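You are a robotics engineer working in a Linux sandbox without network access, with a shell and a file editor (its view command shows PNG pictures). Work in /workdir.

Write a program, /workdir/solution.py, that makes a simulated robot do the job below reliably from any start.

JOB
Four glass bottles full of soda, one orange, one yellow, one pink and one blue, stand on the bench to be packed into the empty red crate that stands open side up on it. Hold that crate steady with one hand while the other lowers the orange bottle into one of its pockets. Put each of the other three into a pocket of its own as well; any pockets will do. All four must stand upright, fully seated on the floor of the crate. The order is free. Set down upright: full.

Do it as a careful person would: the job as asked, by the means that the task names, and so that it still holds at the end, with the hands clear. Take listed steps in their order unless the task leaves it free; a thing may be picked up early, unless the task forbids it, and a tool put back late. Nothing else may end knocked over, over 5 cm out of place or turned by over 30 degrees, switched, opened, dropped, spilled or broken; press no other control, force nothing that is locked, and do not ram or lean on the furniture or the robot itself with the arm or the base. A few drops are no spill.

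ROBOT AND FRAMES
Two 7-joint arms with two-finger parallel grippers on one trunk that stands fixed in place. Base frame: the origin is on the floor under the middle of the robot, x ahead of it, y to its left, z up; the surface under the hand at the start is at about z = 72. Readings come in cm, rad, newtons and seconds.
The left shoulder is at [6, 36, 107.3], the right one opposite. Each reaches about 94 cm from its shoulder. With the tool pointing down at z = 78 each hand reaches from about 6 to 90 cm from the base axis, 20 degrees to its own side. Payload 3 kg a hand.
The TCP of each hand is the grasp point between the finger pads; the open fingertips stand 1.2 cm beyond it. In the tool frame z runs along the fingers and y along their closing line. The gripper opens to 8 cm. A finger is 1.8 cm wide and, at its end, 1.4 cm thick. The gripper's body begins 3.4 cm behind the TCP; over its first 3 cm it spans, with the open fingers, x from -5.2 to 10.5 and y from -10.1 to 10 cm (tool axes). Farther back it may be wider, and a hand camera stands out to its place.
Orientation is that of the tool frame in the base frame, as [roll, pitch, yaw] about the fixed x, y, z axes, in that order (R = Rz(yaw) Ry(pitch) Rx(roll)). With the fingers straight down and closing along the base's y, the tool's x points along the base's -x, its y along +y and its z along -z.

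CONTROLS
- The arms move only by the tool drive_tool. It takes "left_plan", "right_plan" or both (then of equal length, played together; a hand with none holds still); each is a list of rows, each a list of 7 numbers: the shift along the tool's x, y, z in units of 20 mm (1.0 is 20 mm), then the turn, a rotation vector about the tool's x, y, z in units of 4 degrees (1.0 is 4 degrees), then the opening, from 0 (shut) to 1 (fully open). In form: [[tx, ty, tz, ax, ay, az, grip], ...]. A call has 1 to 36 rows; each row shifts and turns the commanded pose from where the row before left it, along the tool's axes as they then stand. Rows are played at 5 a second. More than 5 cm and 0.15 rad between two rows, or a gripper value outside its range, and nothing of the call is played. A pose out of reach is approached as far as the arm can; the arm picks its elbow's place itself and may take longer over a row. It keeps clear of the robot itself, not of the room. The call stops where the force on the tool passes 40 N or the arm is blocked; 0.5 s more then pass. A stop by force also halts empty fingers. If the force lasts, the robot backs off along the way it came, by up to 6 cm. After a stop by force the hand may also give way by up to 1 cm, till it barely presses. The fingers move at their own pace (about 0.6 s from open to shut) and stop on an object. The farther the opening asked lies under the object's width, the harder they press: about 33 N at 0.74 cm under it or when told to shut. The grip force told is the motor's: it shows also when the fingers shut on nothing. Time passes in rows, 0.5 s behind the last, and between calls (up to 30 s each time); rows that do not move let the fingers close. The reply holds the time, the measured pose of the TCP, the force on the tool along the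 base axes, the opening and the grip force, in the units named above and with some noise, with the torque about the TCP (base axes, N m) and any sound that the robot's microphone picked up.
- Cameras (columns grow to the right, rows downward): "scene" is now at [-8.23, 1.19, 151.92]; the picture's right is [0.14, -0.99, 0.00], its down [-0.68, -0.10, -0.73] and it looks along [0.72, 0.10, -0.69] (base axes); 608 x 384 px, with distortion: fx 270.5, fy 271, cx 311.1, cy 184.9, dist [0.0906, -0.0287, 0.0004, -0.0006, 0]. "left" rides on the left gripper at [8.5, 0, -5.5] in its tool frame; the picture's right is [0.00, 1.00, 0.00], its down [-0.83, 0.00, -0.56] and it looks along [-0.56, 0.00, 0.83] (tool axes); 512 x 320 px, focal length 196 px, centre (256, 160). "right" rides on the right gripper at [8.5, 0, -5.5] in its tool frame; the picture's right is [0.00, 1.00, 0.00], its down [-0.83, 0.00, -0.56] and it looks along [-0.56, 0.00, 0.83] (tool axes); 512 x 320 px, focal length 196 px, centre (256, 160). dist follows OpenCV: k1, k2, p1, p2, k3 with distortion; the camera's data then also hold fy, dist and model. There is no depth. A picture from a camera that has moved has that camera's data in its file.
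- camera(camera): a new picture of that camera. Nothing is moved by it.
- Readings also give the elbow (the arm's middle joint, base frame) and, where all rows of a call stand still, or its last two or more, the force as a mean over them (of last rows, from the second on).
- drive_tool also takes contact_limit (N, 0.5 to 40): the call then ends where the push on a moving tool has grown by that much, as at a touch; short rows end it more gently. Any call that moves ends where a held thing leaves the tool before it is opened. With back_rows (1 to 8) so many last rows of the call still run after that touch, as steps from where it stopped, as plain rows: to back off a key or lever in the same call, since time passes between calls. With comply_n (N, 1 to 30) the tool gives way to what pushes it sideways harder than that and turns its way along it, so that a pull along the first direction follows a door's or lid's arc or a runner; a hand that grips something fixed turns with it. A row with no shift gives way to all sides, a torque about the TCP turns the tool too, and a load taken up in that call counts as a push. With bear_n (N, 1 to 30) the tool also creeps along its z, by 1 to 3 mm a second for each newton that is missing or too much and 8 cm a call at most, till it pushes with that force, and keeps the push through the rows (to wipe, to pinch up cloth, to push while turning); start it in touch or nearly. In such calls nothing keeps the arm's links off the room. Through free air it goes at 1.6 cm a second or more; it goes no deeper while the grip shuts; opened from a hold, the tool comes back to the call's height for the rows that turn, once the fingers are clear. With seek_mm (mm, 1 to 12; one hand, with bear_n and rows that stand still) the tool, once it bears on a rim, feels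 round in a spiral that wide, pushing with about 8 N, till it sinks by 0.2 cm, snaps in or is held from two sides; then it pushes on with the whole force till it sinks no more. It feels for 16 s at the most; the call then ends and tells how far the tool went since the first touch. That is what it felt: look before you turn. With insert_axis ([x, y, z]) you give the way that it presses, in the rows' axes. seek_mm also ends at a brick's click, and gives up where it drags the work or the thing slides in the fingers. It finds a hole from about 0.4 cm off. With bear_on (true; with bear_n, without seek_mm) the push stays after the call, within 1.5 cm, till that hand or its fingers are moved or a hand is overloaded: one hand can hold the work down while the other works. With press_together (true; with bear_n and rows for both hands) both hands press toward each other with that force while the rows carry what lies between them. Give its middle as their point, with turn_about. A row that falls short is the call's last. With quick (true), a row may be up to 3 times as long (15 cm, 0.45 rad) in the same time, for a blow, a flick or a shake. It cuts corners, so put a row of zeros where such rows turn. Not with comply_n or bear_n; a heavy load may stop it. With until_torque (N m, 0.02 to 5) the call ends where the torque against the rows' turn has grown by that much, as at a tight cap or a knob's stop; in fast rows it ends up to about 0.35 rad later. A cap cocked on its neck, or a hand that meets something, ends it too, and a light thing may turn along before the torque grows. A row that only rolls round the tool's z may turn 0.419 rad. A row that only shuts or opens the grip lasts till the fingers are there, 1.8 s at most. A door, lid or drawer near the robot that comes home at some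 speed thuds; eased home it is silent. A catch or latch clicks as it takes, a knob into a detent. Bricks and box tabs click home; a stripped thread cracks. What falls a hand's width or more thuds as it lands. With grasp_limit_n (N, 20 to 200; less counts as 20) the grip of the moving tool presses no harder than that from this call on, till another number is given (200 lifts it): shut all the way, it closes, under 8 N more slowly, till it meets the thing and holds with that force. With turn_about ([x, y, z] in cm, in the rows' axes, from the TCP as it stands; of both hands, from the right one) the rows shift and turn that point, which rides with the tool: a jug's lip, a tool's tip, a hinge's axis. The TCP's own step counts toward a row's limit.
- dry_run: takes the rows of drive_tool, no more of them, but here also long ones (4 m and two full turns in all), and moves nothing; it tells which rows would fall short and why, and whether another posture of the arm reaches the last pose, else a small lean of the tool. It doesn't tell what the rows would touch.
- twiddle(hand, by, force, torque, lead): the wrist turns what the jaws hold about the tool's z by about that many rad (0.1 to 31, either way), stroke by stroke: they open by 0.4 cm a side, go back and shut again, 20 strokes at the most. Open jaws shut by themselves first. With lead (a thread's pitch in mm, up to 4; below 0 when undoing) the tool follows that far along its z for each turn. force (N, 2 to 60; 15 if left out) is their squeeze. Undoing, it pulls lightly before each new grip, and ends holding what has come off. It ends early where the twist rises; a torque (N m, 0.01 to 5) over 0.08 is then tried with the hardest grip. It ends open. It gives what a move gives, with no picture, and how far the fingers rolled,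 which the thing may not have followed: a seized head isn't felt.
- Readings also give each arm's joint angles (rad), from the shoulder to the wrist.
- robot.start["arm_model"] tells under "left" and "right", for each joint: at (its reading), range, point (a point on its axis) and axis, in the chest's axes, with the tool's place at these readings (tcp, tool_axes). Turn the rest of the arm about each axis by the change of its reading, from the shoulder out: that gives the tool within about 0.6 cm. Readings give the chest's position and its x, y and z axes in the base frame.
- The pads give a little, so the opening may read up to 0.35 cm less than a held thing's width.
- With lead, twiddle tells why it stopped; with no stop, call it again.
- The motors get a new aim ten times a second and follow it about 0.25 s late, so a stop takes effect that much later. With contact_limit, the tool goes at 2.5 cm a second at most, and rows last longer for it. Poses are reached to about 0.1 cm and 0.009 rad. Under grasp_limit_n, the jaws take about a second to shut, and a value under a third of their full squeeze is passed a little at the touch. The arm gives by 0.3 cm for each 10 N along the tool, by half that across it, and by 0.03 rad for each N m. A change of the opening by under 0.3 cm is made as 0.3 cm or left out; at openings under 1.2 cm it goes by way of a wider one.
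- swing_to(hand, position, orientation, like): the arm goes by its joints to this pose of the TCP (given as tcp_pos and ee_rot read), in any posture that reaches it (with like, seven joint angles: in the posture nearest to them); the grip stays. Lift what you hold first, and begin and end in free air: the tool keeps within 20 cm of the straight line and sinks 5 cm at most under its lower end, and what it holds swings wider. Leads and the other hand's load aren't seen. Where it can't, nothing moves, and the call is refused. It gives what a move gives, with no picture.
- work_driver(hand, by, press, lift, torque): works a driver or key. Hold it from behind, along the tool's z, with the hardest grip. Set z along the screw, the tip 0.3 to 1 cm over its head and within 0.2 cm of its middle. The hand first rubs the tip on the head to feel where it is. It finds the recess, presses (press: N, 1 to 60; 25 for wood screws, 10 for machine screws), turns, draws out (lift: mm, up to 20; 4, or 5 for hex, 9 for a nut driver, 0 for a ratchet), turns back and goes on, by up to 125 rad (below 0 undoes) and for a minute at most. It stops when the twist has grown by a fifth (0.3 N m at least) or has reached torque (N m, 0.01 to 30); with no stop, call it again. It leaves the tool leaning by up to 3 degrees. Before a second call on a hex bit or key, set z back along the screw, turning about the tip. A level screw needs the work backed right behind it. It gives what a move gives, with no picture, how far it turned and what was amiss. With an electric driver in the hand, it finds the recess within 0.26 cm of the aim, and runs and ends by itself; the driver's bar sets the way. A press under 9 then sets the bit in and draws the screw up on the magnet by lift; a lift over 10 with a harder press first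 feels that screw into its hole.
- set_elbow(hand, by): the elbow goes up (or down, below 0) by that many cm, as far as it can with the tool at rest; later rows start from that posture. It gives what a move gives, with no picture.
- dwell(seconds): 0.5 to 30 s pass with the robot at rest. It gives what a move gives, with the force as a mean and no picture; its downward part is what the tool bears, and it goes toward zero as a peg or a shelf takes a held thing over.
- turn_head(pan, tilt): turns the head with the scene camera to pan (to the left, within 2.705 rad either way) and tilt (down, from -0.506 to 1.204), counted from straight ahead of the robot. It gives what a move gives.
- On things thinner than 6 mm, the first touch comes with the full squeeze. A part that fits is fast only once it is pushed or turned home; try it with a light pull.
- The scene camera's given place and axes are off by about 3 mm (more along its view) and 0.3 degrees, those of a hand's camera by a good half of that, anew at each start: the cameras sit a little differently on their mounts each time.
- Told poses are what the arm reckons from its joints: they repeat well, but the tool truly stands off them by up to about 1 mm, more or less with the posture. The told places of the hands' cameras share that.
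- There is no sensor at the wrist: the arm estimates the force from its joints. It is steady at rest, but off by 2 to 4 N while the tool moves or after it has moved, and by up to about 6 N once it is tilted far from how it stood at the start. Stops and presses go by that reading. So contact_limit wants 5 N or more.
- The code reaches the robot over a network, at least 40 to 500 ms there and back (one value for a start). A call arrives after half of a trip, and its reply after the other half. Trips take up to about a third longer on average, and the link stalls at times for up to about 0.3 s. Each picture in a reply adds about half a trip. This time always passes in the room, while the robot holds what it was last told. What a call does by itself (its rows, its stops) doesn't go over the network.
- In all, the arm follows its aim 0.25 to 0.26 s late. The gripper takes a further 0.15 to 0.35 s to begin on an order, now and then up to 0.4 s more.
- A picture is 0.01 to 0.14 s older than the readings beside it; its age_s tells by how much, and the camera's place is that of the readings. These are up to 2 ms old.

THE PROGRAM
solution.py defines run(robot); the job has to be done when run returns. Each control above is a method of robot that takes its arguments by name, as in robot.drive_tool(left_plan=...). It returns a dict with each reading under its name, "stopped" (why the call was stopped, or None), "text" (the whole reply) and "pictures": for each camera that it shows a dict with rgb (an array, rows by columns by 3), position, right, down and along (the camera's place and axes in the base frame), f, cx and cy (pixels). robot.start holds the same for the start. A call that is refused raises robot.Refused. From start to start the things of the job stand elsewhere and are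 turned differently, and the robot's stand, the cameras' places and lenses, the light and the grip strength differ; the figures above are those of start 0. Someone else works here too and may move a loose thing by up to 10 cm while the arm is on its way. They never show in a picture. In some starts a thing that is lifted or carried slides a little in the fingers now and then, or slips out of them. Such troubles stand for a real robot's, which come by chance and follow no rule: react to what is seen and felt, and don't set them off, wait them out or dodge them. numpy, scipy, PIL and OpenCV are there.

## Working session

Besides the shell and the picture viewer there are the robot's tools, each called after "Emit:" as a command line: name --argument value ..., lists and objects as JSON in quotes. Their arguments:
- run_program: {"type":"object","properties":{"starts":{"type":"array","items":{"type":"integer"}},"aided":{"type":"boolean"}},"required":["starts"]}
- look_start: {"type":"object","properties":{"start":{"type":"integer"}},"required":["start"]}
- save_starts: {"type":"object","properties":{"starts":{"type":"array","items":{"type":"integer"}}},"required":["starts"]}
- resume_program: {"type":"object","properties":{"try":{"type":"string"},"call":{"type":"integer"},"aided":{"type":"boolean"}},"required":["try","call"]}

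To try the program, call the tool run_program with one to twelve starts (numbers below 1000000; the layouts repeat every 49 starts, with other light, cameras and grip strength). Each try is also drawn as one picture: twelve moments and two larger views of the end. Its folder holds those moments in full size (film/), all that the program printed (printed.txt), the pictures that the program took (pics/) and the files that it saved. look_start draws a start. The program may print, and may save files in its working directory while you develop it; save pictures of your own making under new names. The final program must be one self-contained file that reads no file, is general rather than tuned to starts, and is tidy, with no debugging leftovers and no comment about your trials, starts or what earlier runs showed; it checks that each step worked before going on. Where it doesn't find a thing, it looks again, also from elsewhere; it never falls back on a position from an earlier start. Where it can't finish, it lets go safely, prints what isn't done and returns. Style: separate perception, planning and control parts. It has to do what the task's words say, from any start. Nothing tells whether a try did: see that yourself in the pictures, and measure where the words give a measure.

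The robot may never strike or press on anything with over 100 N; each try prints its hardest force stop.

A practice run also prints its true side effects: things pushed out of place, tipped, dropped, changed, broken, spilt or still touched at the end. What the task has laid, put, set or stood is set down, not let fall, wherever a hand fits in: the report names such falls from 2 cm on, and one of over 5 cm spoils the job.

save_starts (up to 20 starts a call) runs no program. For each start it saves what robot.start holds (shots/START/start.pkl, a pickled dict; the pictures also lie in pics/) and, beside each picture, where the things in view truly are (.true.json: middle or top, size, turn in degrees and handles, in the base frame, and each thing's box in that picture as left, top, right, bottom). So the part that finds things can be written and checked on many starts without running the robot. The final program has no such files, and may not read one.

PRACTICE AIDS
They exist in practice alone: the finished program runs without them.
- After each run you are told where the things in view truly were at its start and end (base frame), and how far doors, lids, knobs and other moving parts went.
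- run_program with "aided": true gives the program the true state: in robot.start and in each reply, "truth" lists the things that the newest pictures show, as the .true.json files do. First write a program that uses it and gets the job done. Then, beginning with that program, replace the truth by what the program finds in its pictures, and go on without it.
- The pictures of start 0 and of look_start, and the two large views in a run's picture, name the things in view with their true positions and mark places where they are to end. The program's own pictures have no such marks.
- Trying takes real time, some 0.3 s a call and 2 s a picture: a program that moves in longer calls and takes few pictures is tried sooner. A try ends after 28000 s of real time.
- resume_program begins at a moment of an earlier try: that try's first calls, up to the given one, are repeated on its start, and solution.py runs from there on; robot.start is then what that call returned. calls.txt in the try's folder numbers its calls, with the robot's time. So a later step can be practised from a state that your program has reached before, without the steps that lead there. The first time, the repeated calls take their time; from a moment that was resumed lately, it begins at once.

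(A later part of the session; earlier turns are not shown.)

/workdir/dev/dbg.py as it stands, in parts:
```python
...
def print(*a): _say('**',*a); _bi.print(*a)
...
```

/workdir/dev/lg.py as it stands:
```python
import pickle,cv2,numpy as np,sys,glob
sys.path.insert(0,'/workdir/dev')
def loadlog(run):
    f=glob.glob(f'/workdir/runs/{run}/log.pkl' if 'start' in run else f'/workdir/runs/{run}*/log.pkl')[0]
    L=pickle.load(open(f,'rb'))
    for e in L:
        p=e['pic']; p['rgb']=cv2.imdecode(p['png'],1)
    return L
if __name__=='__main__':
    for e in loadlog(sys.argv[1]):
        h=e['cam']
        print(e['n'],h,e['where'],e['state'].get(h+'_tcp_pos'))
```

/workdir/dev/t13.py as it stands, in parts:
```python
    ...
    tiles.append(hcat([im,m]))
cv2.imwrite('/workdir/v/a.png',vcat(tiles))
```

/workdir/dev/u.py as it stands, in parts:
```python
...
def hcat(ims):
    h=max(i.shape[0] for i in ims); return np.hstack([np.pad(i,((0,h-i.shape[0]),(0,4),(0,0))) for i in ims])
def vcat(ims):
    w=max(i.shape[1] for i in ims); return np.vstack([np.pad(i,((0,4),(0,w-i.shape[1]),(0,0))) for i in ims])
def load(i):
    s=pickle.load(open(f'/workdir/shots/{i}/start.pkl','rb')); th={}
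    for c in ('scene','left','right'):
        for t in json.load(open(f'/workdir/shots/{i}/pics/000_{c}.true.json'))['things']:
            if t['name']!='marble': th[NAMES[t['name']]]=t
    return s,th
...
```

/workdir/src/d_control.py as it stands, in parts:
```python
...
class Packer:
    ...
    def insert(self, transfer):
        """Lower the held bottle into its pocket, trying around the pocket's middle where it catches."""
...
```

```bash
cd /workdir && cat > dev/pics.py <<'EOF'
import sys; sys.path.insert(0,'/workdir/dev')
from lg import *; from u import *
tiles=[]; C={}
for a in sys.argv[2:]:
    run,n=a.split(':')
    if run not in C: C={run:{e['n']:e for e in loadlog(run)}}
    e=C[run][int(n)]; im=e['pic']['rgb'][:,:,::-1].copy()
    if sys.argv[1]=='crop': im=cv2.resize(im[20:300,176:336],None,fx=1.6,fy=1.6,interpolation=cv2.INTER_CUBIC)
    cv2.putText(im,a[4:],(4,14),0,0.5,(255,255,255),1); tiles.append(im)
k=6 if sys.argv[1]=='crop' else 3
cv2.imwrite('/workdir/v/a.png',vcat([hcat(tiles[i:i+k]) for i in range(0,len(tiles),k)]))
EOF
python3 dev/pics.py crop 009_start19:34 009_start19:38 009_start19:45 009_start19:56 009_start15:49 009_start15:53
```

```text
(no output)
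```

View /workdir/v/a.png

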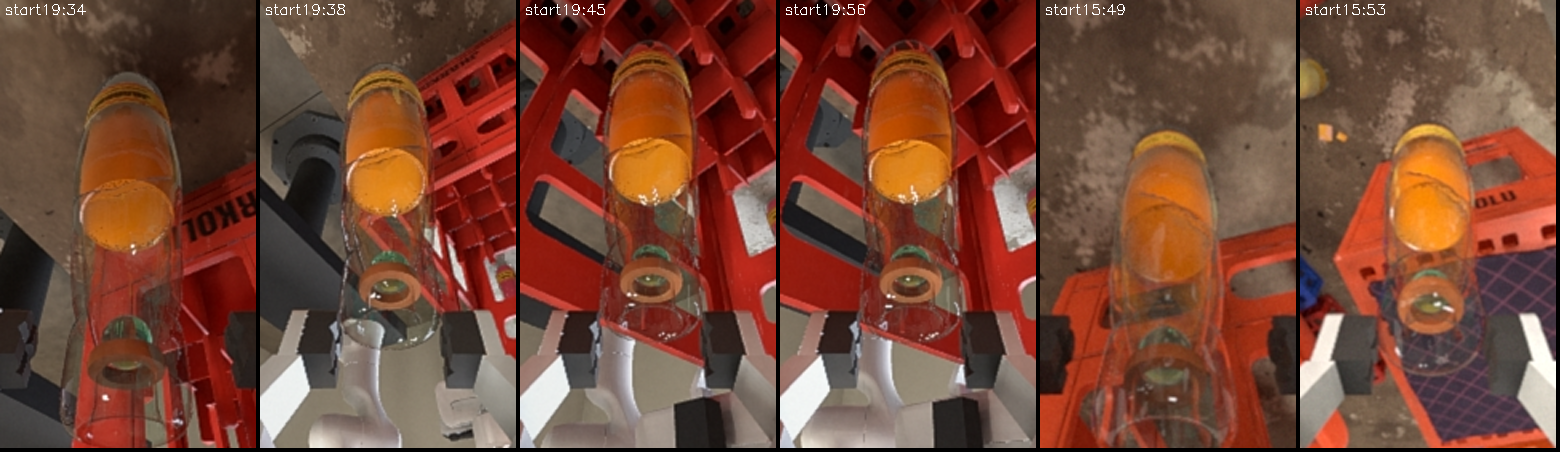

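```bash
cd /workdir && cat > dev/t15.py <<'EOF'
import sys,pickle,glob,numpy as np
rows=[]
for d in glob.glob('/workdir/runs/00[6789]_*'):
    L=pickle.load(open(d+'/log.pkl','rb')); F={'left':[],'right':[]}; W=[]
    for e in L:
        for h in F:
            if 3<e['state'][h+'_grip_width']<4.2: F[h].append(e['state'][h+'_grip_force']); W.append(e['state'][h+'_grip_width'])
    if W: rows.append((round(float(np.median(F['left']+F['right'])),1),int(d.split('start')[-1]),[round(float(np.median(v)),1) for v in F.values() if v],round(float(np.mean(W)),2)))
for r in sorted(rows): print(r)
EOF
python3 dev/t15.py; grep -n "drive_tool\|set_gap" runs/009_start24/calls.txt | sed -n 38,41p | cut -c1-300
```

```text
(19.2, 14, [19.2, 19.0], 3.43)
(21.8, 7, [21.1, 22.0], 3.54)
(21.9, 2, [21.7, 22.1], 3.53)
(24.0, 3, [23.9, 24.1], 3.57)
(27.5, 8, [27.5, 27.8], 3.58)
(30.6, 10, [30.6, 30.5], 3.56)
(32.6, 21, [32.6, 31.7], 3.58)
(32.8, 1, [30.8, 32.9], 3.52)
(33.4, 0, [33.4], 3.58)
(33.9, 15, [34.0, 33.9], 3.55)
(34.7, 17, [33.2, 35.0], 3.61)
(35.8, 12, [36.0, 33.9], 3.59)
(36.0, 5, [36.0, 35.8], 3.52)
(36.8, 23, [36.8, 37.2], 3.65)
(37.8, 11, [37.8, 36.5], 3.55)
(38.6, 19, [38.7, 38.0], 3.4)
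(38.7, 9, [38.8, 38.1], 3.62)
(38.8, 16, [38.8, 38.8], 3.57)
(39.0, 13, [39.0, 39.0], 3.53)
(40.8, 24, [41.0, 34.6], 3.47)
(41.0, 20, [41.0, 39.5], 3.59)
(41.1, 22, [41.1, 41.1], 3.64)
(41.2, 6, [41.2, 41.0], 3.56)
(43.0, 4, [42.9, 43.0], 3.53)
(44.1, 18, [44.2, 44.1], 3.66)
65:65 140.5 s drive_tool
66:66 144.6 s drive_tool
67:67 145.5 s drive_tool
72:72 148.2 s drive_tool
```

```bash
cd /workdir && wc -l src/*.py && cat src/a_head.py && cat src/d_control.py
```

```text
  111 src/a_head.py
   68 src/b2_scene.py
  375 src/b_percept.py
  340 src/c_plan.py
  399 src/d_control.py
 1293 total
"""Pack four soda bottles into the empty red crate.

Parts: known shapes, perception (pictures to poses), planning (poses to paths)
and control (paths to robot calls).  Lengths are in cm, angles in rad.
"""
from collections import namedtuple
from dataclasses import dataclass, field

import cv2
import numpy as np
from scipy.optimize import linear_sum_assignment
from scipy.spatial.transform import Rotation

# ---------------------------------------------------------------------------
# Known shapes
# ---------------------------------------------------------------------------

UP = np.array([0.0, 0.0, 1.0])
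BENCH = 72.0
HANDS = ("left", "right")
COLOURS = ("orange", "yellow", "pink", "blue")

# Crate, in its own frame: origin under its middle, x along its length.
CRATE_HALF = np.array([21.65, 14.8])
CRATE_HEIGHT = 35.0
WALL = 0.9
CRATE_FLOOR = 0.8
DIVIDER_TOP = 10.8
POST_TOP = 18.0
PITCH = 6.8
RIM = BENCH + CRATE_HEIGHT
POCKETS = [(i, j) for i in range(6) for j in range(4)]
# Where the windows are, along the wall and up it: first in the end walls, then in the side walls.
WINDOW_SPANS = (((-10.0, -1.2), (1.2, 10.0)), ((-17.55, -8.3), (-5.15, 5.15), (8.3, 17.55)))
WINDOW_HEIGHTS = (((9.2, 21.95), (26.2, 30.95)), ((9.2, 21.95), (24.7, 30.7)))

# Bottle, as (height over its foot, radius).
BOTTLE_HEIGHT = 22.8
BOTTLE_PROFILE = ((0.0, 2.9), (8.0, 2.9), (14.0, 2.5), (19.5, 1.95), (22.8, 1.85))
SODA_PROFILE = ((6.2, 2.5), (10.5, 2.42), (14.2, 2.05))
# Circles that show sharply from near by: height, radius, the arc seen to each side, weight.
BOTTLE_MARKS = ((14.25, 2.05, np.pi, 1.0), (21.35, 1.13, np.pi, 0.4), (21.35, 0.7, np.pi, 0.3),
                (21.0, 1.13, 1.1, 0.2), (6.9, 2.9, 0.9, 0.3), (2.45, 2.9, 0.9, 0.3))
NECK = 20.5


def unit(v):
    return v / np.maximum(np.linalg.norm(v, axis=-1, keepdims=True), 1e-9)


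def level(angle):
    """Horizontal unit vectors with the given headings."""
    return np.stack([np.cos(angle), np.sin(angle), np.zeros_like(angle)], axis=-1)


@dataclass
class Crate:
    """A crate standing on the bench."""
    x: float
    y: float
    yaw: float

    @property
    def origin(self):
        return np.array([self.x, self.y, BENCH])

    @property
    def axes(self):
        return np.array([level(self.yaw), level(self.yaw + np.pi / 2), UP])

    def local(self, points):
        return (points - self.origin) @ self.axes.T

    def world(self, points):
        return np.asarray(points) @ self.axes + self.origin

    def seat(self, pocket):
        """The middle of a pocket's floor."""
        return self.world([(pocket[0] - 2.5) * PITCH, (pocket[1] - 1.5) * PITCH, CRATE_FLOOR])


@dataclass
class Bottle:
    """A bottle: the middle of its foot and the direction from foot to mouth."""
    foot: np.ndarray
    axis: np.ndarray = field(default_factory=UP.copy)

    def at(self, height):
        return self.foot + np.multiply.outer(height, self.axis)

    @property
    def tilt(self):
        return float(np.arccos(np.clip(self.axis[2], -1.0, 1.0)))

    def rings(self, profile, count):
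        """Points round the bottle at each (height, radius) of a profile."""
        side = unit(np.cross(self.axis, [0.6, 0.8, 0.0] if self.axis[2] > 0.7 else UP))
        angle = np.linspace(0, 2 * np.pi, count, endpoint=False)
        circle = np.outer(np.cos(angle), side) + np.outer(np.sin(angle), np.cross(self.axis, side))
        return np.array([self.at(height) + radius * circle for height, radius in profile])


@dataclass
class Scene:
    """What is known of the bench."""
    crate: Crate
    neighbours: list
    bottles: dict = field(default_factory=dict)
    packed: dict = field(default_factory=dict)


# ---------------------------------------------------------------------------
# Control
# ---------------------------------------------------------------------------

FULL_GAP = 8.0
TOUCH_FORCE = 8.0
CLEAR_EVIDENCE = 1.15
CLEAR_SLANT = np.radians(3.0)
ROUNDS = 8
# Where to try round a pocket's middle, ahead and aside; a held bottle's foot is least certain ahead.
SEARCH_OFFSETS = sorted(((0.55 * i, 0.55 * j) for i in range(-2, 3) for j in range(-1, 2)),
                        key=lambda offset: np.hypot(offset[0], 1.3 * offset[1]))
NECK_WIDTHS, WALL_WIDTHS = (3.0, 4.4), (0.4, 1.5)
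LOOKOUTS = ((42.0, 46.0, 134.0), (56.0, 28.0, 128.0), (60.0, 48.0, 126.0), (38.0, 20.0, 130.0), (36.0, 60.0, 126.0))


class Setback(Exception):
    """A step didn't go as planned."""


class Arms:
    """Moves the hands along paths and takes pictures."""

    def __init__(self, robot):
        self.robot = robot
        self.readings = robot.start
        self.opening = {hand: min(self.width(hand) / FULL_GAP, 1.0) for hand in HANDS}

    def width(self, hand):
        return self.readings[f"{hand}_grip_width"]

    def frame(self, hand):
        """The TCP and the tool's axes, as rows."""
        axes = Rotation.from_euler("xyz", self.readings[f"{hand}_ee_rot"]).as_matrix().T
        return np.array(self.readings[f"{hand}_tcp_pos"], float), axes

    def pose(self, hand):
        """The hand's pose, its heading counted in the way that the wrist is wound."""
        position, (x, y, z) = self.frame(hand)
        pose = make_pose(position, np.arctan2(y[0], -y[1]), np.arctan2(-x[2], -z[2]))
        unwound = self.readings[f"{hand}_joint angles"][6] - posture(hand, pose).roll
        pose[3] += SIDE[hand] * 2 * np.pi * np.round(unwound / (2 * np.pi))
        return pose

    def play(self, hand, rows, **options):
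        """Play rows; the reason why they were stopped, or None."""
        for first in range(0, len(rows), 36):
            try:
                self.readings = self.robot.drive_tool(**{f"{hand}_plan": rows[first:first + 36]}, **options)
            except self.robot.Refused as refusal:
                raise Setback(f"a move of the {hand} hand was refused: {refusal}") from refusal
            if self.readings["stopped"]:
                return self.readings["stopped"]
        return None

    def rows_through(self, hand, poses):
        position, axes = self.frame(hand)
        rows = []
        for pose in poses:
            turn = Rotation.from_matrix(axes @ tool_axes(pose).T).as_rotvec(degrees=True)
            rows.append([*(axes @ (pose[:3] - position) / 2).tolist(), *(turn / 4).tolist(), self.opening[hand]])
            position, axes = pose[:3], tool_axes(pose)
        return rows

    def spaced(self, hand, path, step, eased):
        """Poses along a path from where the hand is, a row apart."""
        path = np.vstack([self.pose(hand), path[1:]])
        change = np.diff(path, axis=0)
        lengths = np.maximum(np.linalg.norm(change[:, :3], axis=1), 28 * np.linalg.norm(change[:, 3:], axis=1))
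        along = np.r_[0, np.cumsum(lengths + 1e-6)]
        count = int(along[-1] / step) + 1
        speeds = np.minimum(np.minimum(np.arange(count + 4), np.arange(count + 4)[::-1]) + 1, 5.0 if count > 1 else 1.0)
        speeds = np.minimum(speeds, 3.0) if eased and along[-1] > 1 else np.ones(count)
        wanted = np.cumsum(speeds) / speeds.sum() * along[-1]
        return np.stack([np.interp(wanted, along, column) for column in path.T], axis=1)

    def follow(self, hand, path, step=3.5):
        """Move through free air."""
        if np.abs((path - self.pose(hand)) * [1, 1, 1, 20, 20]).max() < 0.08:
            return
        stopped = self.play(hand, self.rows_through(hand, self.spaced(hand, path, step, eased=True)))
        if stopped or np.linalg.norm(self.pose(hand)[:3] - path[-1, :3]) > 1.0:
            raise Setback(f"the {hand} hand didn't get through: {stopped}")

    def feel(self, hand, path, force=TOUCH_FORCE, step=0.5):
        """Move slowly until something is touched; whether it was."""
        poses = self.spaced(hand, path, step, eased=False)
        for first in range(0, len(poses), 36):
            if self.play(hand, self.rows_through(hand, poses[first:first + 36]), contact_limit=force):
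                return True
        return False

    def straight(self, hand, pose):
        return leg(hand, self.pose(hand), pose)

    def travel(self, hand, pose, height=FREE_HEIGHT):
        """Move an empty hand over the crates to a pose."""
        for path in route(hand, self.pose(hand), pose, height):
            self.follow(hand, path)

    def rise(self, hand, height=FREE_HEIGHT):
        """Move straight up to a height, unless the hand is there already."""
        if self.pose(hand)[2] < height - 0.5:
            self.follow(hand, self.straight(hand, at_height(self.pose(hand), height)), step=2.5)

    def set_gap(self, hand, gap):
        self.opening[hand] = gap / FULL_GAP
        self.play(hand, [[0.0] * 6 + [self.opening[hand]]])

    def grips(self, hand, widths):
        return self.opening[hand] == 0 and widths[0] < self.width(hand) < widths[1]

    def view(self, camera, picture=None):
        """A camera's view, without the parts that the robot itself covers."""
        view = View(picture or self.robot.camera(camera=camera)["pictures"][camera])
        for hand in HANDS:
            pose = self.pose(hand)
            if hand == camera:
                fingers = finger_points(self.width(hand)) * [1.3, 1.15, 1.1]
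                for finger in np.split(fingers, 2):
                    view.block(from_tool(pose, finger))
            else:
                centres, radii = arm_balls(hand, pose, with_hand=True)
                view.block_balls(centres, radii + 1.0)
        return view


@dataclass
class Load:
    """A bottle in a hand: the point of its axis that was gripped, and the bottle, both in the tool frame."""
    colour: str
    hand: str
    gripped: np.ndarray
    bottle: Bottle


class Packer:
    """Does the job, step by step, and checks each step."""

    def __init__(self, robot):
        self.arms = Arms(robot)
        self.scene = None
        self.load = None
        self.plan = []
        self.vacated = []
        self.setbacks = dict.fromkeys(COLOURS, 0)

    # --- looking -----------------------------------------------------------

    def look_around(self):
        views = [self.arms.view(camera) for camera in ("scene", *HANDS)]
        for view in views if self.load else ():
            view.block(self.held_bottle().rings([(z, r + 0.5) for z, r in BOTTLE_PROFILE], 12))
        return views

    def go_to_lookout(self, hand, index=0):
        x, y, z = LOOKOUTS[index]
        self.arms.rise(hand)
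        self.arms.follow(hand, self.arms.straight(hand, make_pose([x, y * SIDE[hand], z], np.pi, -0.12)))

    def survey(self, views=()):
        """Find the crate and all the bottles, from more and more places until all are found."""
        views, scene = list(views), None
        for index in range(len(LOOKOUTS)):
            for hand in HANDS:
                self.go_to_lookout(hand, index)
            views += self.look_around()
            scene = read_scene(views, self.scene) if index > 0 else None
            if scene and len(scene.bottles) == len(COLOURS):
                break
        if not scene:
            raise Setback("the empty red crate wasn't found")
        self.scene, self.plan = scene, []

    def notice_moves(self):
        """Look at the bench again; the names of the things that are no longer where they were."""
        self.scene, moved = track_scene(self.look_around(), self.scene)
        return moved

    def check_unmoved(self):
        moved = self.notice_moves()
        if moved:
            raise Setback(f"the {moved[0]} isn't where it was")

    def measure_bottle(self, hand, colour, reach):
        """Measure a standing bottle with the hand's own camera; whether it showed clearly."""
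        bottle, evidence = measure_standing_bottle(self.scene.bottles[colour], colour, self.arms.view(hand), reach)
        if evidence > CLEAR_EVIDENCE:
            self.scene.bottles[colour] = bottle
        return evidence > CLEAR_EVIDENCE

    def measure_crate(self, views):
        crate, fit = fit_crate(self.scene.crate, views, reaches=(8, 4, 2))
        if fit.support < 0.45 or crate_shift(self.scene.crate, crate) > 1.5:
            raise Setback("the crate isn't where it was")
        self.scene = with_crate(self.scene, crate)

    def held_bottle(self):
        position, axes = self.arms.frame(self.load.hand)
        return Bottle(position + self.load.bottle.foot @ axes, self.load.bottle.axis @ axes)

    def check_load(self):
        if not self.arms.grips(self.load.hand, NECK_WIDTHS):
            raise Setback(f"the {self.load.colour} bottle left the jaws")

    def measure_load(self):
        """Measure how the bottle hangs in the jaws; gives the hand's view with the bottle left out."""
        self.check_load()
        load, view = self.load, self.arms.view(self.load.hand)
        position, axes = self.arms.frame(load.hand)
        heading = self.arms.pose(load.hand)[3]
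        bottle, evidence = measure_held_bottle(position + load.gripped @ axes, heading, load.colour, view)
        if evidence > CLEAR_EVIDENCE:
            seen = Bottle(axes @ (bottle.foot - position), axes @ bottle.axis)
            axis = seen.axis if seen.axis @ load.bottle.axis < np.cos(CLEAR_SLANT) else load.bottle.axis
            load.bottle = Bottle(load.gripped - ((load.gripped - seen.foot) @ seen.axis) * axis, axis)
        view.block(self.held_bottle().rings([(z, r + 0.4) for z, r in BOTTLE_PROFILE], 12))
        return view

    # --- holding the crate -------------------------------------------------

    def hold_crate(self, hand, pose):
        arms, planned = self.arms, self.scene.crate
        arms.set_gap(hand, RIM_GAP)
        arms.travel(hand, within_reach(hand, at_height(pose, FREE_HEIGHT)))
        self.check_unmoved()
        pose = carried_along(pose, planned, self.scene.crate)
        arms.follow(hand, arms.straight(hand, at_height(pose, RIM + 3.5)))
        if arms.feel(hand, arms.straight(hand, pose)):
            raise Setback("the hand met something on its way to the rim")
        self.measure_crate([arms.view("scene"), arms.view(hand)])
        arms.set_gap(hand, 0.0)
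        self.check_hold(hand)

    def check_hold(self, hand):
        if not self.arms.grips(hand, WALL_WIDTHS):
            raise Setback("the jaws don't hold the crate's rim")

    # --- moving a bottle ---------------------------------------------------

    def grasp(self, hand, colour, planned):
        arms = self.arms

        def target(rise=0.0):
            pose = make_pose(self.scene.bottles[colour].at(NECK), *planned[3:])
            if clearance(self.scene, hand, pose, BOTTLE_GAP, colour) < 0.1:
                raise Setback(f"there is no room for the hand at the {colour} bottle")
            return within_reach(hand, at_height(pose, pose[2] + rise))

        self.measure_bottle(hand, colour, 2.0)
        arms.follow(hand, arms.straight(hand, target(FREE_HEIGHT - BENCH - NECK)))
        if arms.feel(hand, arms.straight(hand, target(5.5)), step=1.0):
            raise Setback(f"the hand met something on its way to the {colour} bottle")
        if not self.measure_bottle(hand, colour, 2.0):
            raise Setback(f"the {colour} bottle isn't under the hand")
        arms.follow(hand, arms.straight(hand, target(5.5)))
        if arms.feel(hand, arms.straight(hand, target())):
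            raise Setback(f"the hand met something at the {colour} bottle")
        if measure_standing_bottle(self.scene.bottles[colour], colour, arms.view(hand), 0.5)[1] < CLEAR_EVIDENCE:
            raise Setback(f"the {colour} bottle isn't between the jaws")
        arms.follow(hand, arms.straight(hand, target()))
        arms.set_gap(hand, 0.0)
        if not arms.grips(hand, NECK_WIDTHS):
            raise Setback(f"the jaws didn't close on the {colour} bottle")
        (position, axes), bottle = arms.frame(hand), self.scene.bottles[colour]
        gripped = axes @ (bottle.at(NECK) - position) * [1, 0, 1]
        self.load = Load(colour, hand, gripped, Bottle(gripped - NECK * axes @ UP, axes @ UP))
        self.vacated.append(self.scene.bottles.pop(colour).foot)

    def pose_for(self, foot, heading):
        """The pose that has the held bottle upright, with its foot at a point."""
        held = self.load.bottle
        pose = make_pose(np.zeros(3), heading, np.arctan2(-held.axis[0], -held.axis[2]))
        pose[:3] = foot - held.foot @ tool_axes(pose)
        return pose

    def carry(self, transfer):
        """Bring the held bottle over its pocket, inside the crate; gives the transfer as it then stands."""
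        arms, hand = self.arms, transfer.hand
        arms.rise(hand, CARRY_HEIGHT)
        self.measure_load()
        planned = self.scene.crate
        if self.notice_moves():
            transfer = plan_held(self.scene, transfer, arms.pose(hand), [other.pocket for other in self.plan])
            self.plan = []
            if not transfer:
                raise Setback("no pocket can be reached with this grasp")
        else:
            transfer = transfer._replace(seat=carried_along(transfer.seat, planned, self.scene.crate))
        arms.follow(hand, route(hand, arms.pose(hand), transfer.seat, CARRY_HEIGHT)[1], step=2.5)

        def entry():
            return self.pose_for(self.scene.crate.seat(transfer.pocket) + ENTRY_RISE * UP, transfer.seat[3])

        views = [self.measure_load()]
        self.measure_crate(views)
        arms.follow(hand, arms.straight(hand, entry()), step=2.0)
        self.measure_crate([*views, self.measure_load()])
        arms.follow(hand, arms.straight(hand, entry()))
        return transfer

    def lower_onto(self, foot, heading):
        """Lower the held bottle toward a point until it bears; whether it then stands at that height."""
        arms, hand = self.arms, self.load.hand
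        touched = (arms.feel(hand, arms.straight(hand, self.pose_for(foot + 1.5 * UP, heading)))
                   or arms.feel(hand, arms.straight(hand, self.pose_for(foot - 1.5 * UP, heading)), step=0.2))
        self.measure_load()
        return touched and self.held_bottle().foot[2] < foot[2] + 0.9

    def insert(self, transfer):
        """Lower the held bottle into its pocket, trying around the pocket's middle where it catches."""
        arms, hand, heading, crate = self.arms, transfer.hand, transfer.seat[3], self.scene.crate
        for ahead, aside in SEARCH_OFFSETS:
            foot = crate.seat(transfer.pocket) + ahead * level(heading) + aside * level(heading + np.pi / 2)
            arms.follow(hand, arms.straight(hand, at_height(self.pose_for(foot, heading), arms.pose(hand)[2])))
            if self.lower_onto(foot, heading):
                return
            arms.follow(hand, arms.straight(hand, at_height(arms.pose(hand), arms.pose(hand)[2] + 1.5)))
        raise Setback(f"the {transfer.colour} bottle doesn't go into its pocket")

    def let_go(self, hand):
        """Open the jaws and draw the hand up clear."""
        if self.arms.opening[hand] == 0:
            self.arms.set_gap(hand, RELEASE_GAP)
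        if self.load and self.load.hand == hand:
            self.load = None
        self.arms.rise(hand)

    def put_back(self):
        """Stand the held bottle on the bench again, where a bottle stood before."""
        arms, hand = self.arms, self.load.hand
        arms.rise(hand, CARRY_HEIGHT)
        self.measure_load()
        self.notice_moves()
        pose = plan_set_down(self.scene, self.load.colour, hand, arms.pose(hand), self.vacated)
        if pose is None:
            raise Setback("no free place for the bottle was found")
        foot = pose[:3] - NECK * UP
        arms.travel(hand, self.pose_for(foot + 4 * UP, pose[3]), CARRY_HEIGHT)
        if not self.lower_onto(foot, pose[3]):
            raise Setback("the bottle didn't come to stand on the bench")
        self.let_go(hand)

    def pack(self, transfer):
        arms, hand, colour = self.arms, transfer.hand, transfer.colour
        self.go_to_lookout(OTHER[hand])
        arms.set_gap(hand, BOTTLE_GAP)
        arms.travel(hand, within_reach(hand, at_height(transfer.grasp, FREE_HEIGHT)))
        self.check_unmoved()
        if transfer.hold is not None:
            self.hold_crate(OTHER[hand], transfer.hold)
        self.grasp(hand, colour, transfer.grasp)
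        transfer = self.carry(transfer)
        if transfer.hold is not None:
            self.check_hold(OTHER[hand])
        self.insert(transfer)
        self.scene.packed[colour] = transfer.pocket
        self.scene = with_crate(self.scene, self.scene.crate)
        self.let_go(hand)
        self.measure_bottle(hand, colour, 0.6)
        if transfer.hold is not None:
            self.go_to_lookout(hand)
            self.let_go(OTHER[hand])
        print(f"The {colour} bottle stands in pocket {transfer.pocket}.")

    def clear_hands(self):
        """Set down what is held, let go and lift both hands."""
        if self.load and self.arms.grips(self.load.hand, NECK_WIDTHS):
            self.put_back()
        for hand in HANDS:
            self.let_go(hand)

    def next_transfer(self):
        if not self.plan:
            waiting = [colour for colour in COLOURS if colour in self.scene.bottles and colour not in self.scene.packed]
            self.plan = sorted(plan_packing(self.scene, waiting), key=lambda t: self.setbacks[t.colour] // 2)
        return self.plan.pop(0) if self.plan else None

    def pack_all(self):
        views = [self.arms.view(camera, picture) for camera, picture in self.arms.readings["pictures"].items()]
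        for _ in range(ROUNDS):
            transfer = None
            try:
                self.clear_hands()
                self.survey(views)
                while transfer := self.next_transfer():
                    self.pack(transfer)
                break
            except Setback as setback:
                print(f"Setback: {setback}.")
                if transfer:
                    self.setbacks[transfer.colour] += 1
            views = []
        for hand in HANDS:
            self.go_to_lookout(hand)


def run(robot):
    Packer(robot).pack_all()
```

```bash
cd /workdir && cat src/c_plan.py
```

```text
# ---------------------------------------------------------------------------
# Planning
#
# A hand's pose is [x, y, z, heading, lean]: heading is where its camera side
# points, and lean tips its wrist toward that side, about the closing line.
# ---------------------------------------------------------------------------

SIDE = {"left": 1.0, "right": -1.0}
OTHER = {"left": "right", "right": "left"}
UPPER_ARM, FOREARM, FOREARM_BEND = 32.66, 39.28, 0.212
WRIST_BACK, WRIST_ASIDE = 20.7, 8.8
ROLL_RANGE = (-3.5, 1.93)
STRETCH_RANGE = (22.5, 70.6)

FREE_HEIGHT = RIM + 9.0
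CARRY_HEIGHT = RIM + NECK + 3.0
ENTRY_RISE = POST_TOP - CRATE_FLOOR + 1.5
ENTRY_HEIGHT = BENCH + CRATE_FLOOR + ENTRY_RISE + NECK
HOLD_DEPTH = 1.0
BOTTLE_GAP, RELEASE_GAP, RIM_GAP = 6.4, 5.2, 5.0
LEAST_CLEARANCE, LEAST_ARM_GAP = 0.5, 2.0

Transfer = namedtuple("Transfer", "cost colour hand pocket grasp seat hold")


def shoulder(hand):
    return np.array([6.0, 36.0 * SIDE[hand], 107.3])


def make_pose(position, heading, lean):
    position, heading, lean = np.asarray(position, float), np.asarray(heading)[..., None], np.asarray(lean)[..., None]
    shape = np.broadcast_shapes(position.shape[:-1], heading.shape[:-1], lean.shape[:-1])
    return np.concatenate([np.broadcast_to(p, shape + p.shape[-1:]) for p in (position, heading, lean)], axis=-1)


def at_height(poses, z):
    poses = np.array(poses, float)
    poses[..., 2] = z
    return poses


def tool_axes(poses):
    """The tool's x, y and z axes, as rows."""
    ahead, cos, sin = level(poses[..., 3]), np.cos(poses[..., 4:]), np.sin(poses[..., 4:])
    return np.stack([cos * ahead - sin * UP, np.cross(ahead, UP), -sin * ahead - cos * UP], axis=-2)


def from_tool(poses, points):
    return poses[..., None, :3] + points @ tool_axes(poses)


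Posture = namedtuple("Posture", "elbow wrist forearm housing stretch roll")


def posture(hand, poses):
    """How the arm stands at the poses, with its elbow up."""
    axes, base = tool_axes(poses), shoulder(hand)
    x, z = axes[..., 0, :], axes[..., 2, :]
    back = poses[..., :3] - WRIST_BACK * z
    forearm = unit((back - base) * [1, 1, 0])
    for _ in range(5):
        outward = unit(forearm - z * np.sum(forearm * z, axis=-1, keepdims=True))
        wrist = back - WRIST_ASIDE * outward
        stretch = np.linalg.norm(wrist - base, axis=-1, keepdims=True)
        line = (wrist - base) / stretch
        up = unit(UP - line * line[..., 2:])
        bend = np.arccos(np.clip((stretch ** 2 + FOREARM ** 2 - UPPER_ARM ** 2) / (2 * stretch * FOREARM), -1, 1))
        forearm = np.cos(bend + FOREARM_BEND) * line - np.sin(bend + FOREARM_BEND) * up
    elbow = wrist - FOREARM * (np.cos(bend) * line - np.sin(bend) * up)
    roll = np.arctan2(np.sum(np.cross(outward, x) * z, axis=-1), -np.sum(outward * x, axis=-1))
    rough = poses[..., 3] - np.pi - np.arctan2(line[..., 1], line[..., 0])
    roll += 2 * np.pi * np.round((rough - roll) / (2 * np.pi))
    return Posture(elbow, wrist, forearm, SIDE[hand] * np.cross(z, outward), stretch[..., 0], SIDE[hand] * roll)


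def box_points(low, high, step=1.5):
    """Points on the faces of a box."""
    grid = np.stack(np.meshgrid(*[np.linspace(a, b, int(np.ceil((b - a) / step)) + 1) for a, b in zip(low, high)]), -1)
    grid = grid.reshape(-1, 3)
    return grid[np.any(np.isclose(grid, low) | np.isclose(grid, high), axis=1)]


def hand_points():
    """Points on the gripper's body, camera and flange, in the tool frame."""
    body = box_points((-3.15, -10.2, -10.6), (3.15, 10.1, -3.4), 1.7)
    body[:, 0] *= np.interp(body[:, 2], [-8.0, -3.4], [1.0, 0.75]) * np.interp(np.abs(body[:, 1]), [4, 10], [1.0, 0.7])
    tip = Rotation.from_rotvec([0, -0.6, 0]).as_matrix()
    camera = box_points((-1.3, -1.3, -1.3), (1.3, 1.3, 1.3)) @ tip.T + [9.1, 0.0, -6.5]
    stalk = np.linspace([3.5, 0.0, -8.3], [7.5, 0.0, -6.6], 4)
    flange = np.array([[4.5 * np.cos(a), 4.5 * np.sin(a), z]
                       for a in np.arange(0, 2 * np.pi, np.pi / 10) for z in (-11.0, -13.0, -15.0, -17.0)])
    return np.vstack([body, camera, stalk, flange, box_points((-5.2, -2.0, -8.0), (-3.2, 2.0, -4.2), 2.0),
                      box_points((-2.0, 4.5, -15.0), (2.0, 10.0, -11.3), 2.0),
                      box_points((-1.0, -10.5, -12.5), (1.0, -4.5, -10.6), 2.0)])


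HAND_POINTS = hand_points()
HAND_BALLS = np.array([[0, y, -7.0, 4.6] for y in (-7, -3.5, 0, 3.5, 7)]
                      + [[0, 0, -0.5, 3.0], [-3.5, 0, -6.2, 3.0], [9.1, 0, -6.5, 2.4], [5.5, 0, -8.0, 1.8],
                         [0, 0, -13.5, 5.2], [0, 7.3, -13.0, 3.0], [0, -7.5, -11.0, 3.0]])
COLUMN_BALLS = np.array([[0, 0, z, 4.7] for z in (-17.5, -21.5, -25.5)])
# Balls round the wrist and forearm: back along the forearm, toward the wrist's housing, radius.
FOREARM_BALLS = np.array([[0, 0, 5.7], [0, 4.5, 5.7], [0, 8.5, 4.5], [6, 8.5, 4.0], [11, 8.0, 4.0], [16, 6.5, 4.5],
                          [21, 2.5, 6.0], [27, 0, 6.0], [33, 0, 6.0], [38, 0, 6.5]])


def finger_points(gap):
    tip = box_points((-0.9, gap / 2, -1.0), (0.9, gap / 2 + 1.4, 1.2), 2.2)
    root = box_points((-1.05, gap / 2 + 1.0, -3.4), (1.05, gap / 2 + 2.6, -2.0), 2.2)
    return np.vstack([tip, root, tip * [1, -1, 1], root * [1, -1, 1]])


def arm_balls(hand, poses, with_hand=False):
    """Centres and radii of balls that cover the arm from the elbow on."""
    arm = posture(hand, poses)
    on_tool = np.vstack([COLUMN_BALLS, HAND_BALLS]) if with_hand else COLUMN_BALLS
    forearm = (arm.wrist[..., None, :] - FOREARM_BALLS[:, :1] * arm.forearm[..., None, :]
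               + FOREARM_BALLS[:, 1:2] * arm.housing[..., None, :])
    link = (arm.wrist + poses[..., :3] - WRIST_BACK * tool_axes(poses)[..., 2, :]) / 2
    centres = np.concatenate([from_tool(poses, on_tool[:, :3]), forearm, link[..., None, :], arm.elbow[..., None, :]], -2)
    return centres, np.r_[on_tool[:, 3], FOREARM_BALLS[:, 2], 5.2, 7.0]


def prism_distance(beside, above):
    return np.hypot(np.maximum(beside, 0), np.maximum(above, 0)) + np.minimum(np.maximum(beside, above), 0)


def crate_distance(crate, points, hollow):
    local = crate.local(points)
    beside = prism_distance(np.abs(local[..., 0]) - CRATE_HALF[0], np.abs(local[..., 1]) - CRATE_HALF[1])
    if not hollow:
        return prism_distance(beside, local[..., 2] - CRATE_HEIGHT - 0.5) - 0.4
    return np.minimum(prism_distance(np.maximum(beside, -beside - WALL), local[..., 2] - CRATE_HEIGHT),
                      prism_distance(beside, local[..., 2] - POST_TOP))


def bottle_distance(bottle, points):
    height = (points - bottle.foot) @ bottle.axis
    beside = np.linalg.norm(points - bottle.at(height), axis=-1) - np.interp(height, *zip(*BOTTLE_PROFILE))
    return prism_distance(beside, np.abs(height - BOTTLE_HEIGHT / 2) - BOTTLE_HEIGHT / 2)


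def scene_distance(scene, points, skip=None):
    """How far points are from the crates and from the bottles but the one to skip."""
    distances = [crate_distance(scene.crate, points, hollow=True)]
    distances += [crate_distance(crate, points, hollow=False) for crate in scene.neighbours]
    distances += [bottle_distance(bottle, points) for colour, bottle in scene.bottles.items() if colour != skip]
    return np.min(distances, axis=0)


def clearance(scene, hand, poses, gap=None, skip=None):
    """The least distance of hand and arm from the scene at each pose; without a gap, fingers don't count."""
    points = HAND_POINTS if gap is None else np.vstack([HAND_POINTS, finger_points(gap)])
    centres, radii = arm_balls(hand, poses)
    return np.minimum(scene_distance(scene, from_tool(poses, points), skip).min(axis=-1),
                      (scene_distance(scene, centres, skip) - radii).min(axis=-1))


def load_points(poses):
    """Points on a bottle that hangs upright from the poses."""
    shape = Bottle(-NECK * UP).rings(((0.0, 1.4), *BOTTLE_PROFILE[:-1]), 12).reshape(-1, 3)
    return poses[..., None, :3] + shape


def reachable(hand, poses):
    arm = posture(hand, poses)
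    return ((arm.stretch > STRETCH_RANGE[0]) & (arm.stretch < STRETCH_RANGE[1] + 0.1)
            & (arm.roll > ROLL_RANGE[0]) & (arm.roll < ROLL_RANGE[1]))


def crowding(distance, least=LEAST_CLEARANCE, ample=3.0):
    return np.where(distance < least, np.inf, np.maximum(ample - distance, 0) ** 2)


def pose_cost(scene, hand, poses, gap=None, skip=None):
    """How awkward each of a list of poses is; infinite where it can't be taken."""
    cost = np.full(len(poses), np.inf)
    good = reachable(hand, poses)
    poses, arm = poses[good], posture(hand, poses[good])
    cost[good] = (crowding(clearance(scene, hand, poses, gap, skip)) + (poses[:, 4] / 0.25) ** 2
                  + (np.maximum(arm.stretch - 67, 0) / 3) ** 2 + (np.maximum(27 - arm.stretch, 0) / 3) ** 2
                  + 0.1 * np.abs(arm.roll) + 4 * np.maximum(np.abs(arm.roll - np.mean(ROLL_RANGE)) - 2.4, 0))
    return cost


def within_reach(hand, poses):
    """The poses, drawn toward the shoulder as far as the arm's length requires."""
    poses = np.array(poses, float)
    for _ in range(5):
        excess = np.maximum(posture(hand, poses).stretch - STRETCH_RANGE[1], 0)
        poses[..., :3] += 1.15 * excess[..., None] * unit((shoulder(hand) - poses[..., :3]) * [1, 1, 0])
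    return poses


def leg(hand, start, end):
    """Poses along a straight move, bent inward where it would be out of reach."""
    length = max(np.linalg.norm(end[:3] - start[:3]), 16 * np.abs(end[3:] - start[3:]).max())
    return within_reach(hand, np.linspace(start, end, int(length / 2) + 2))


def route(hand, start, end, height):
    """Three legs: from start up to a height, across, and down to end."""
    first, second = at_height(start, max(height, start[2])), at_height(end, max(height, end[2]))
    across = leg(hand, within_reach(hand, first), within_reach(hand, second))
    return [leg(hand, start, first), across, leg(hand, second, end)]


def carry_cost(scene, colour, hand, grasp, seat):
    """How awkward the way of a bottle from its grasp into its seat is."""
    path = np.vstack(route(hand, grasp, at_height(seat, ENTRY_HEIGHT), CARRY_HEIGHT))
    whole = np.vstack([path, leg(hand, path[-1], seat)])
    if np.linalg.norm(path[-1, :2] - seat[:2]) > 0.05 or not reachable(hand, whole).all():
        return np.inf
    aside = np.linalg.norm(path[:, :2] - grasp[:2], axis=1) > 0.5
    aside &= np.linalg.norm(path[:, :2] - seat[:2], axis=1) > 0.5
    load = scene_distance(scene, load_points(path), colour).min(axis=1)
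    return float(crowding(clearance(scene, hand, whole, RELEASE_GAP, colour).min())
                 + crowding(np.where(aside, load, load + 1.0).min(), least=1.2, ample=2.5))


def headings(hand, step):
    return np.pi + SIDE[hand] * np.arange(-4.6, 2.6, step)


def hold_options(scene, hand):
    """Ways to pinch the crate's rim from above, with their costs."""
    poses = []
    for normal, along in ((0, 1), (1, 0)):
        limit = CRATE_HALF[along] - 3.8
        for sign in (-1, 1):
            for s in np.linspace(-limit, limit, 9):
                spot = np.array([0.0, 0.0, CRATE_HEIGHT - HOLD_DEPTH])
                spot[[normal, along]] = sign * (CRATE_HALF[normal] - WALL / 2), s
                turns = scene.crate.yaw + np.pi * (along / 2 + np.arange(-2, 4))
                poses.append(make_pose(scene.crate.world(spot), turns[:, None], np.radians(np.arange(-20, 21, 10))))
    poses = np.reshape(poses, (-1, 5))
    cost = 0.3 * pose_cost(scene, hand, poses)
    good = np.isfinite(cost) & reachable(hand, at_height(poses, RIM + 4))
    return poses[good], cost[good]


def arm_gap(hand, path, other_poses):
    """For each pose of the other arm, its least distance from this arm and its bottle along a path."""
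    centres, radii = arm_balls(hand, path, with_hand=True)
    centres = np.concatenate([centres, path[:, None, :3] - np.outer([6, 12, 18], UP)], axis=1)
    radii = np.tile(np.r_[radii, 3.2, 3.6, 4.0], len(path))
    others, other_radii = arm_balls(OTHER[hand], other_poses, with_hand=True)
    return np.array([(np.linalg.norm(balls[:, None] - centres.reshape(-1, 3), axis=2)
                      - other_radii[:, None] - radii).min() for balls in others])


def with_hold(transfer, holds):
    """The transfer with the best of the holds for the other hand."""
    poses, costs = holds
    if not len(poses):
        return transfer._replace(cost=np.inf)
    path = np.vstack(route(transfer.hand, transfer.grasp, transfer.seat, CARRY_HEIGHT))[::2]
    gap = arm_gap(transfer.hand, np.vstack([path, transfer.seat]), poses)
    costs = costs + 0.15 * crowding(gap, LEAST_ARM_GAP, 8.0)
    return transfer._replace(cost=transfer.cost + costs.min(), hold=poses[np.argmin(costs)])


def seat_options(scene, hand, lean, colour):
    """Poses that seat a bottle held with this lean in a free pocket: pockets, poses, costs."""
    pockets = [p for p in POCKETS if p not in scene.packed.values() and 0 < p[0] < 5 and 0 < p[1] < 3]
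    places = np.array([scene.crate.seat(p) for p in pockets]) + NECK * UP
    turns = scene.crate.yaw + np.radians(np.arange(-180, 540, 7.5))
    turns = turns[(turns > headings(hand, 0.1).min()) & (turns < headings(hand, 0.1).max())]
    poses = make_pose(places[:, None], turns, lean).reshape(-1, 5)
    costs = pose_cost(scene, hand, poses, RELEASE_GAP, colour)
    good = np.flatnonzero(np.isfinite(costs) & reachable(hand, at_height(poses, ENTRY_HEIGHT)))
    return [pockets[k // len(turns)] for k in good], poses[good], costs[good]


def transfer_options(scene, colour, hand, leans):
    """For each pocket that it can go to, the best ways to put a standing bottle there, cheapest first."""
    pairs = {}
    for lean in leans:
        grasps = make_pose(scene.bottles[colour].at(NECK), headings(hand, 0.1), lean)
        grasp_costs = pose_cost(scene, hand, grasps, BOTTLE_GAP, colour)
        if np.isfinite(grasp_costs).any():
            for pocket, seat, cost in zip(*seat_options(scene, hand, lean, colour)):
                total = cost + grasp_costs + 0.15 * np.abs(grasps[:, 3] - seat[3])
                best = np.argmin(total)
                pairs.setdefault(pocket, []).append(Transfer(total[best], colour, hand, pocket, grasps[best], seat, None))
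    options = {}
    for pocket, transfers in pairs.items():
        transfers = [t._replace(cost=t.cost + carry_cost(scene, colour, hand, t.grasp, t.seat))
                     for t in sorted(transfers, key=lambda t: t.cost)[:12]]
        options[pocket] = sorted([t for t in transfers if np.isfinite(t.cost)], key=lambda t: t.cost)
    return {pocket: transfers for pocket, transfers in options.items() if transfers}


def best_transfers(scene, colour):
    """The best way of one bottle into each pocket that it can go to."""
    nearer = "left" if scene.bottles[colour].foot[1] > scene.crate.y else "right"
    for hand in (nearer, OTHER[nearer]):
        options = transfer_options(scene, colour, hand, np.radians([0, -6, 6, -12, 12, -18, 18]))
        if colour == "orange" and options:
            holds = hold_options(scene, OTHER[hand])
            options = {pocket: [with_hold(t, holds) for t in transfers[:3]] for pocket, transfers in options.items()}
        best = {pocket: min(transfers, key=lambda t: t.cost) for pocket, transfers in options.items()}
        best = {pocket: transfer for pocket, transfer in best.items() if np.isfinite(transfer.cost)}
        if best:
            return best
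    return {}


def plan_packing(scene, colours):
    """Transfers that give as many of the bottles as possible a pocket each, at the least cost."""
    options = [best_transfers(scene, colour) for colour in colours]
    costs = np.array([[found[p].cost if p in found else 1e4 for p in POCKETS] for found in options])
    costs = costs.reshape(-1, len(POCKETS))
    return [options[row][POCKETS[column]] for row, column in zip(*linear_sum_assignment(costs))
            if POCKETS[column] in options[row]]


def plan_held(scene, transfer, pose, taken):
    """The transfer of a bottle that is already in the hand, planned anew from a pose; or None."""
    options = sorted(zip(*seat_options(scene, transfer.hand, pose[4], transfer.colour)),
                     key=lambda option: option[2] + 5 * (option[0] in taken) + 0.15 * abs(option[1][3] - pose[3]))
    for pocket, seat, _ in options[:40]:
        if np.isfinite(carry_cost(scene, transfer.colour, transfer.hand, pose, seat)):
            return transfer._replace(pocket=pocket, seat=seat)
    return None


def plan_set_down(scene, colour, hand, pose, spots):
    """The best pose that stands a held bottle on one of some spots of the bench, or None."""
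    poses = make_pose(np.array(spots)[:, None] + NECK * UP, headings(hand, 0.1), pose[4]).reshape(-1, 5)
    room = scene_distance(scene, load_points(poses), colour).min(axis=1)
    costs = pose_cost(scene, hand, poses, RELEASE_GAP, colour) + crowding(room, 1.0) + 0.15 * np.abs(poses[:, 3] - pose[3])
    return poses[np.argmin(costs)] if np.isfinite(costs.min()) else None


def carried_along(pose, before, after):
    """A pose planned for the crate at one place, for the crate at another."""
    return make_pose(after.world(before.local(pose[:3])), pose[3] + after.yaw - before.yaw, pose[4])
```

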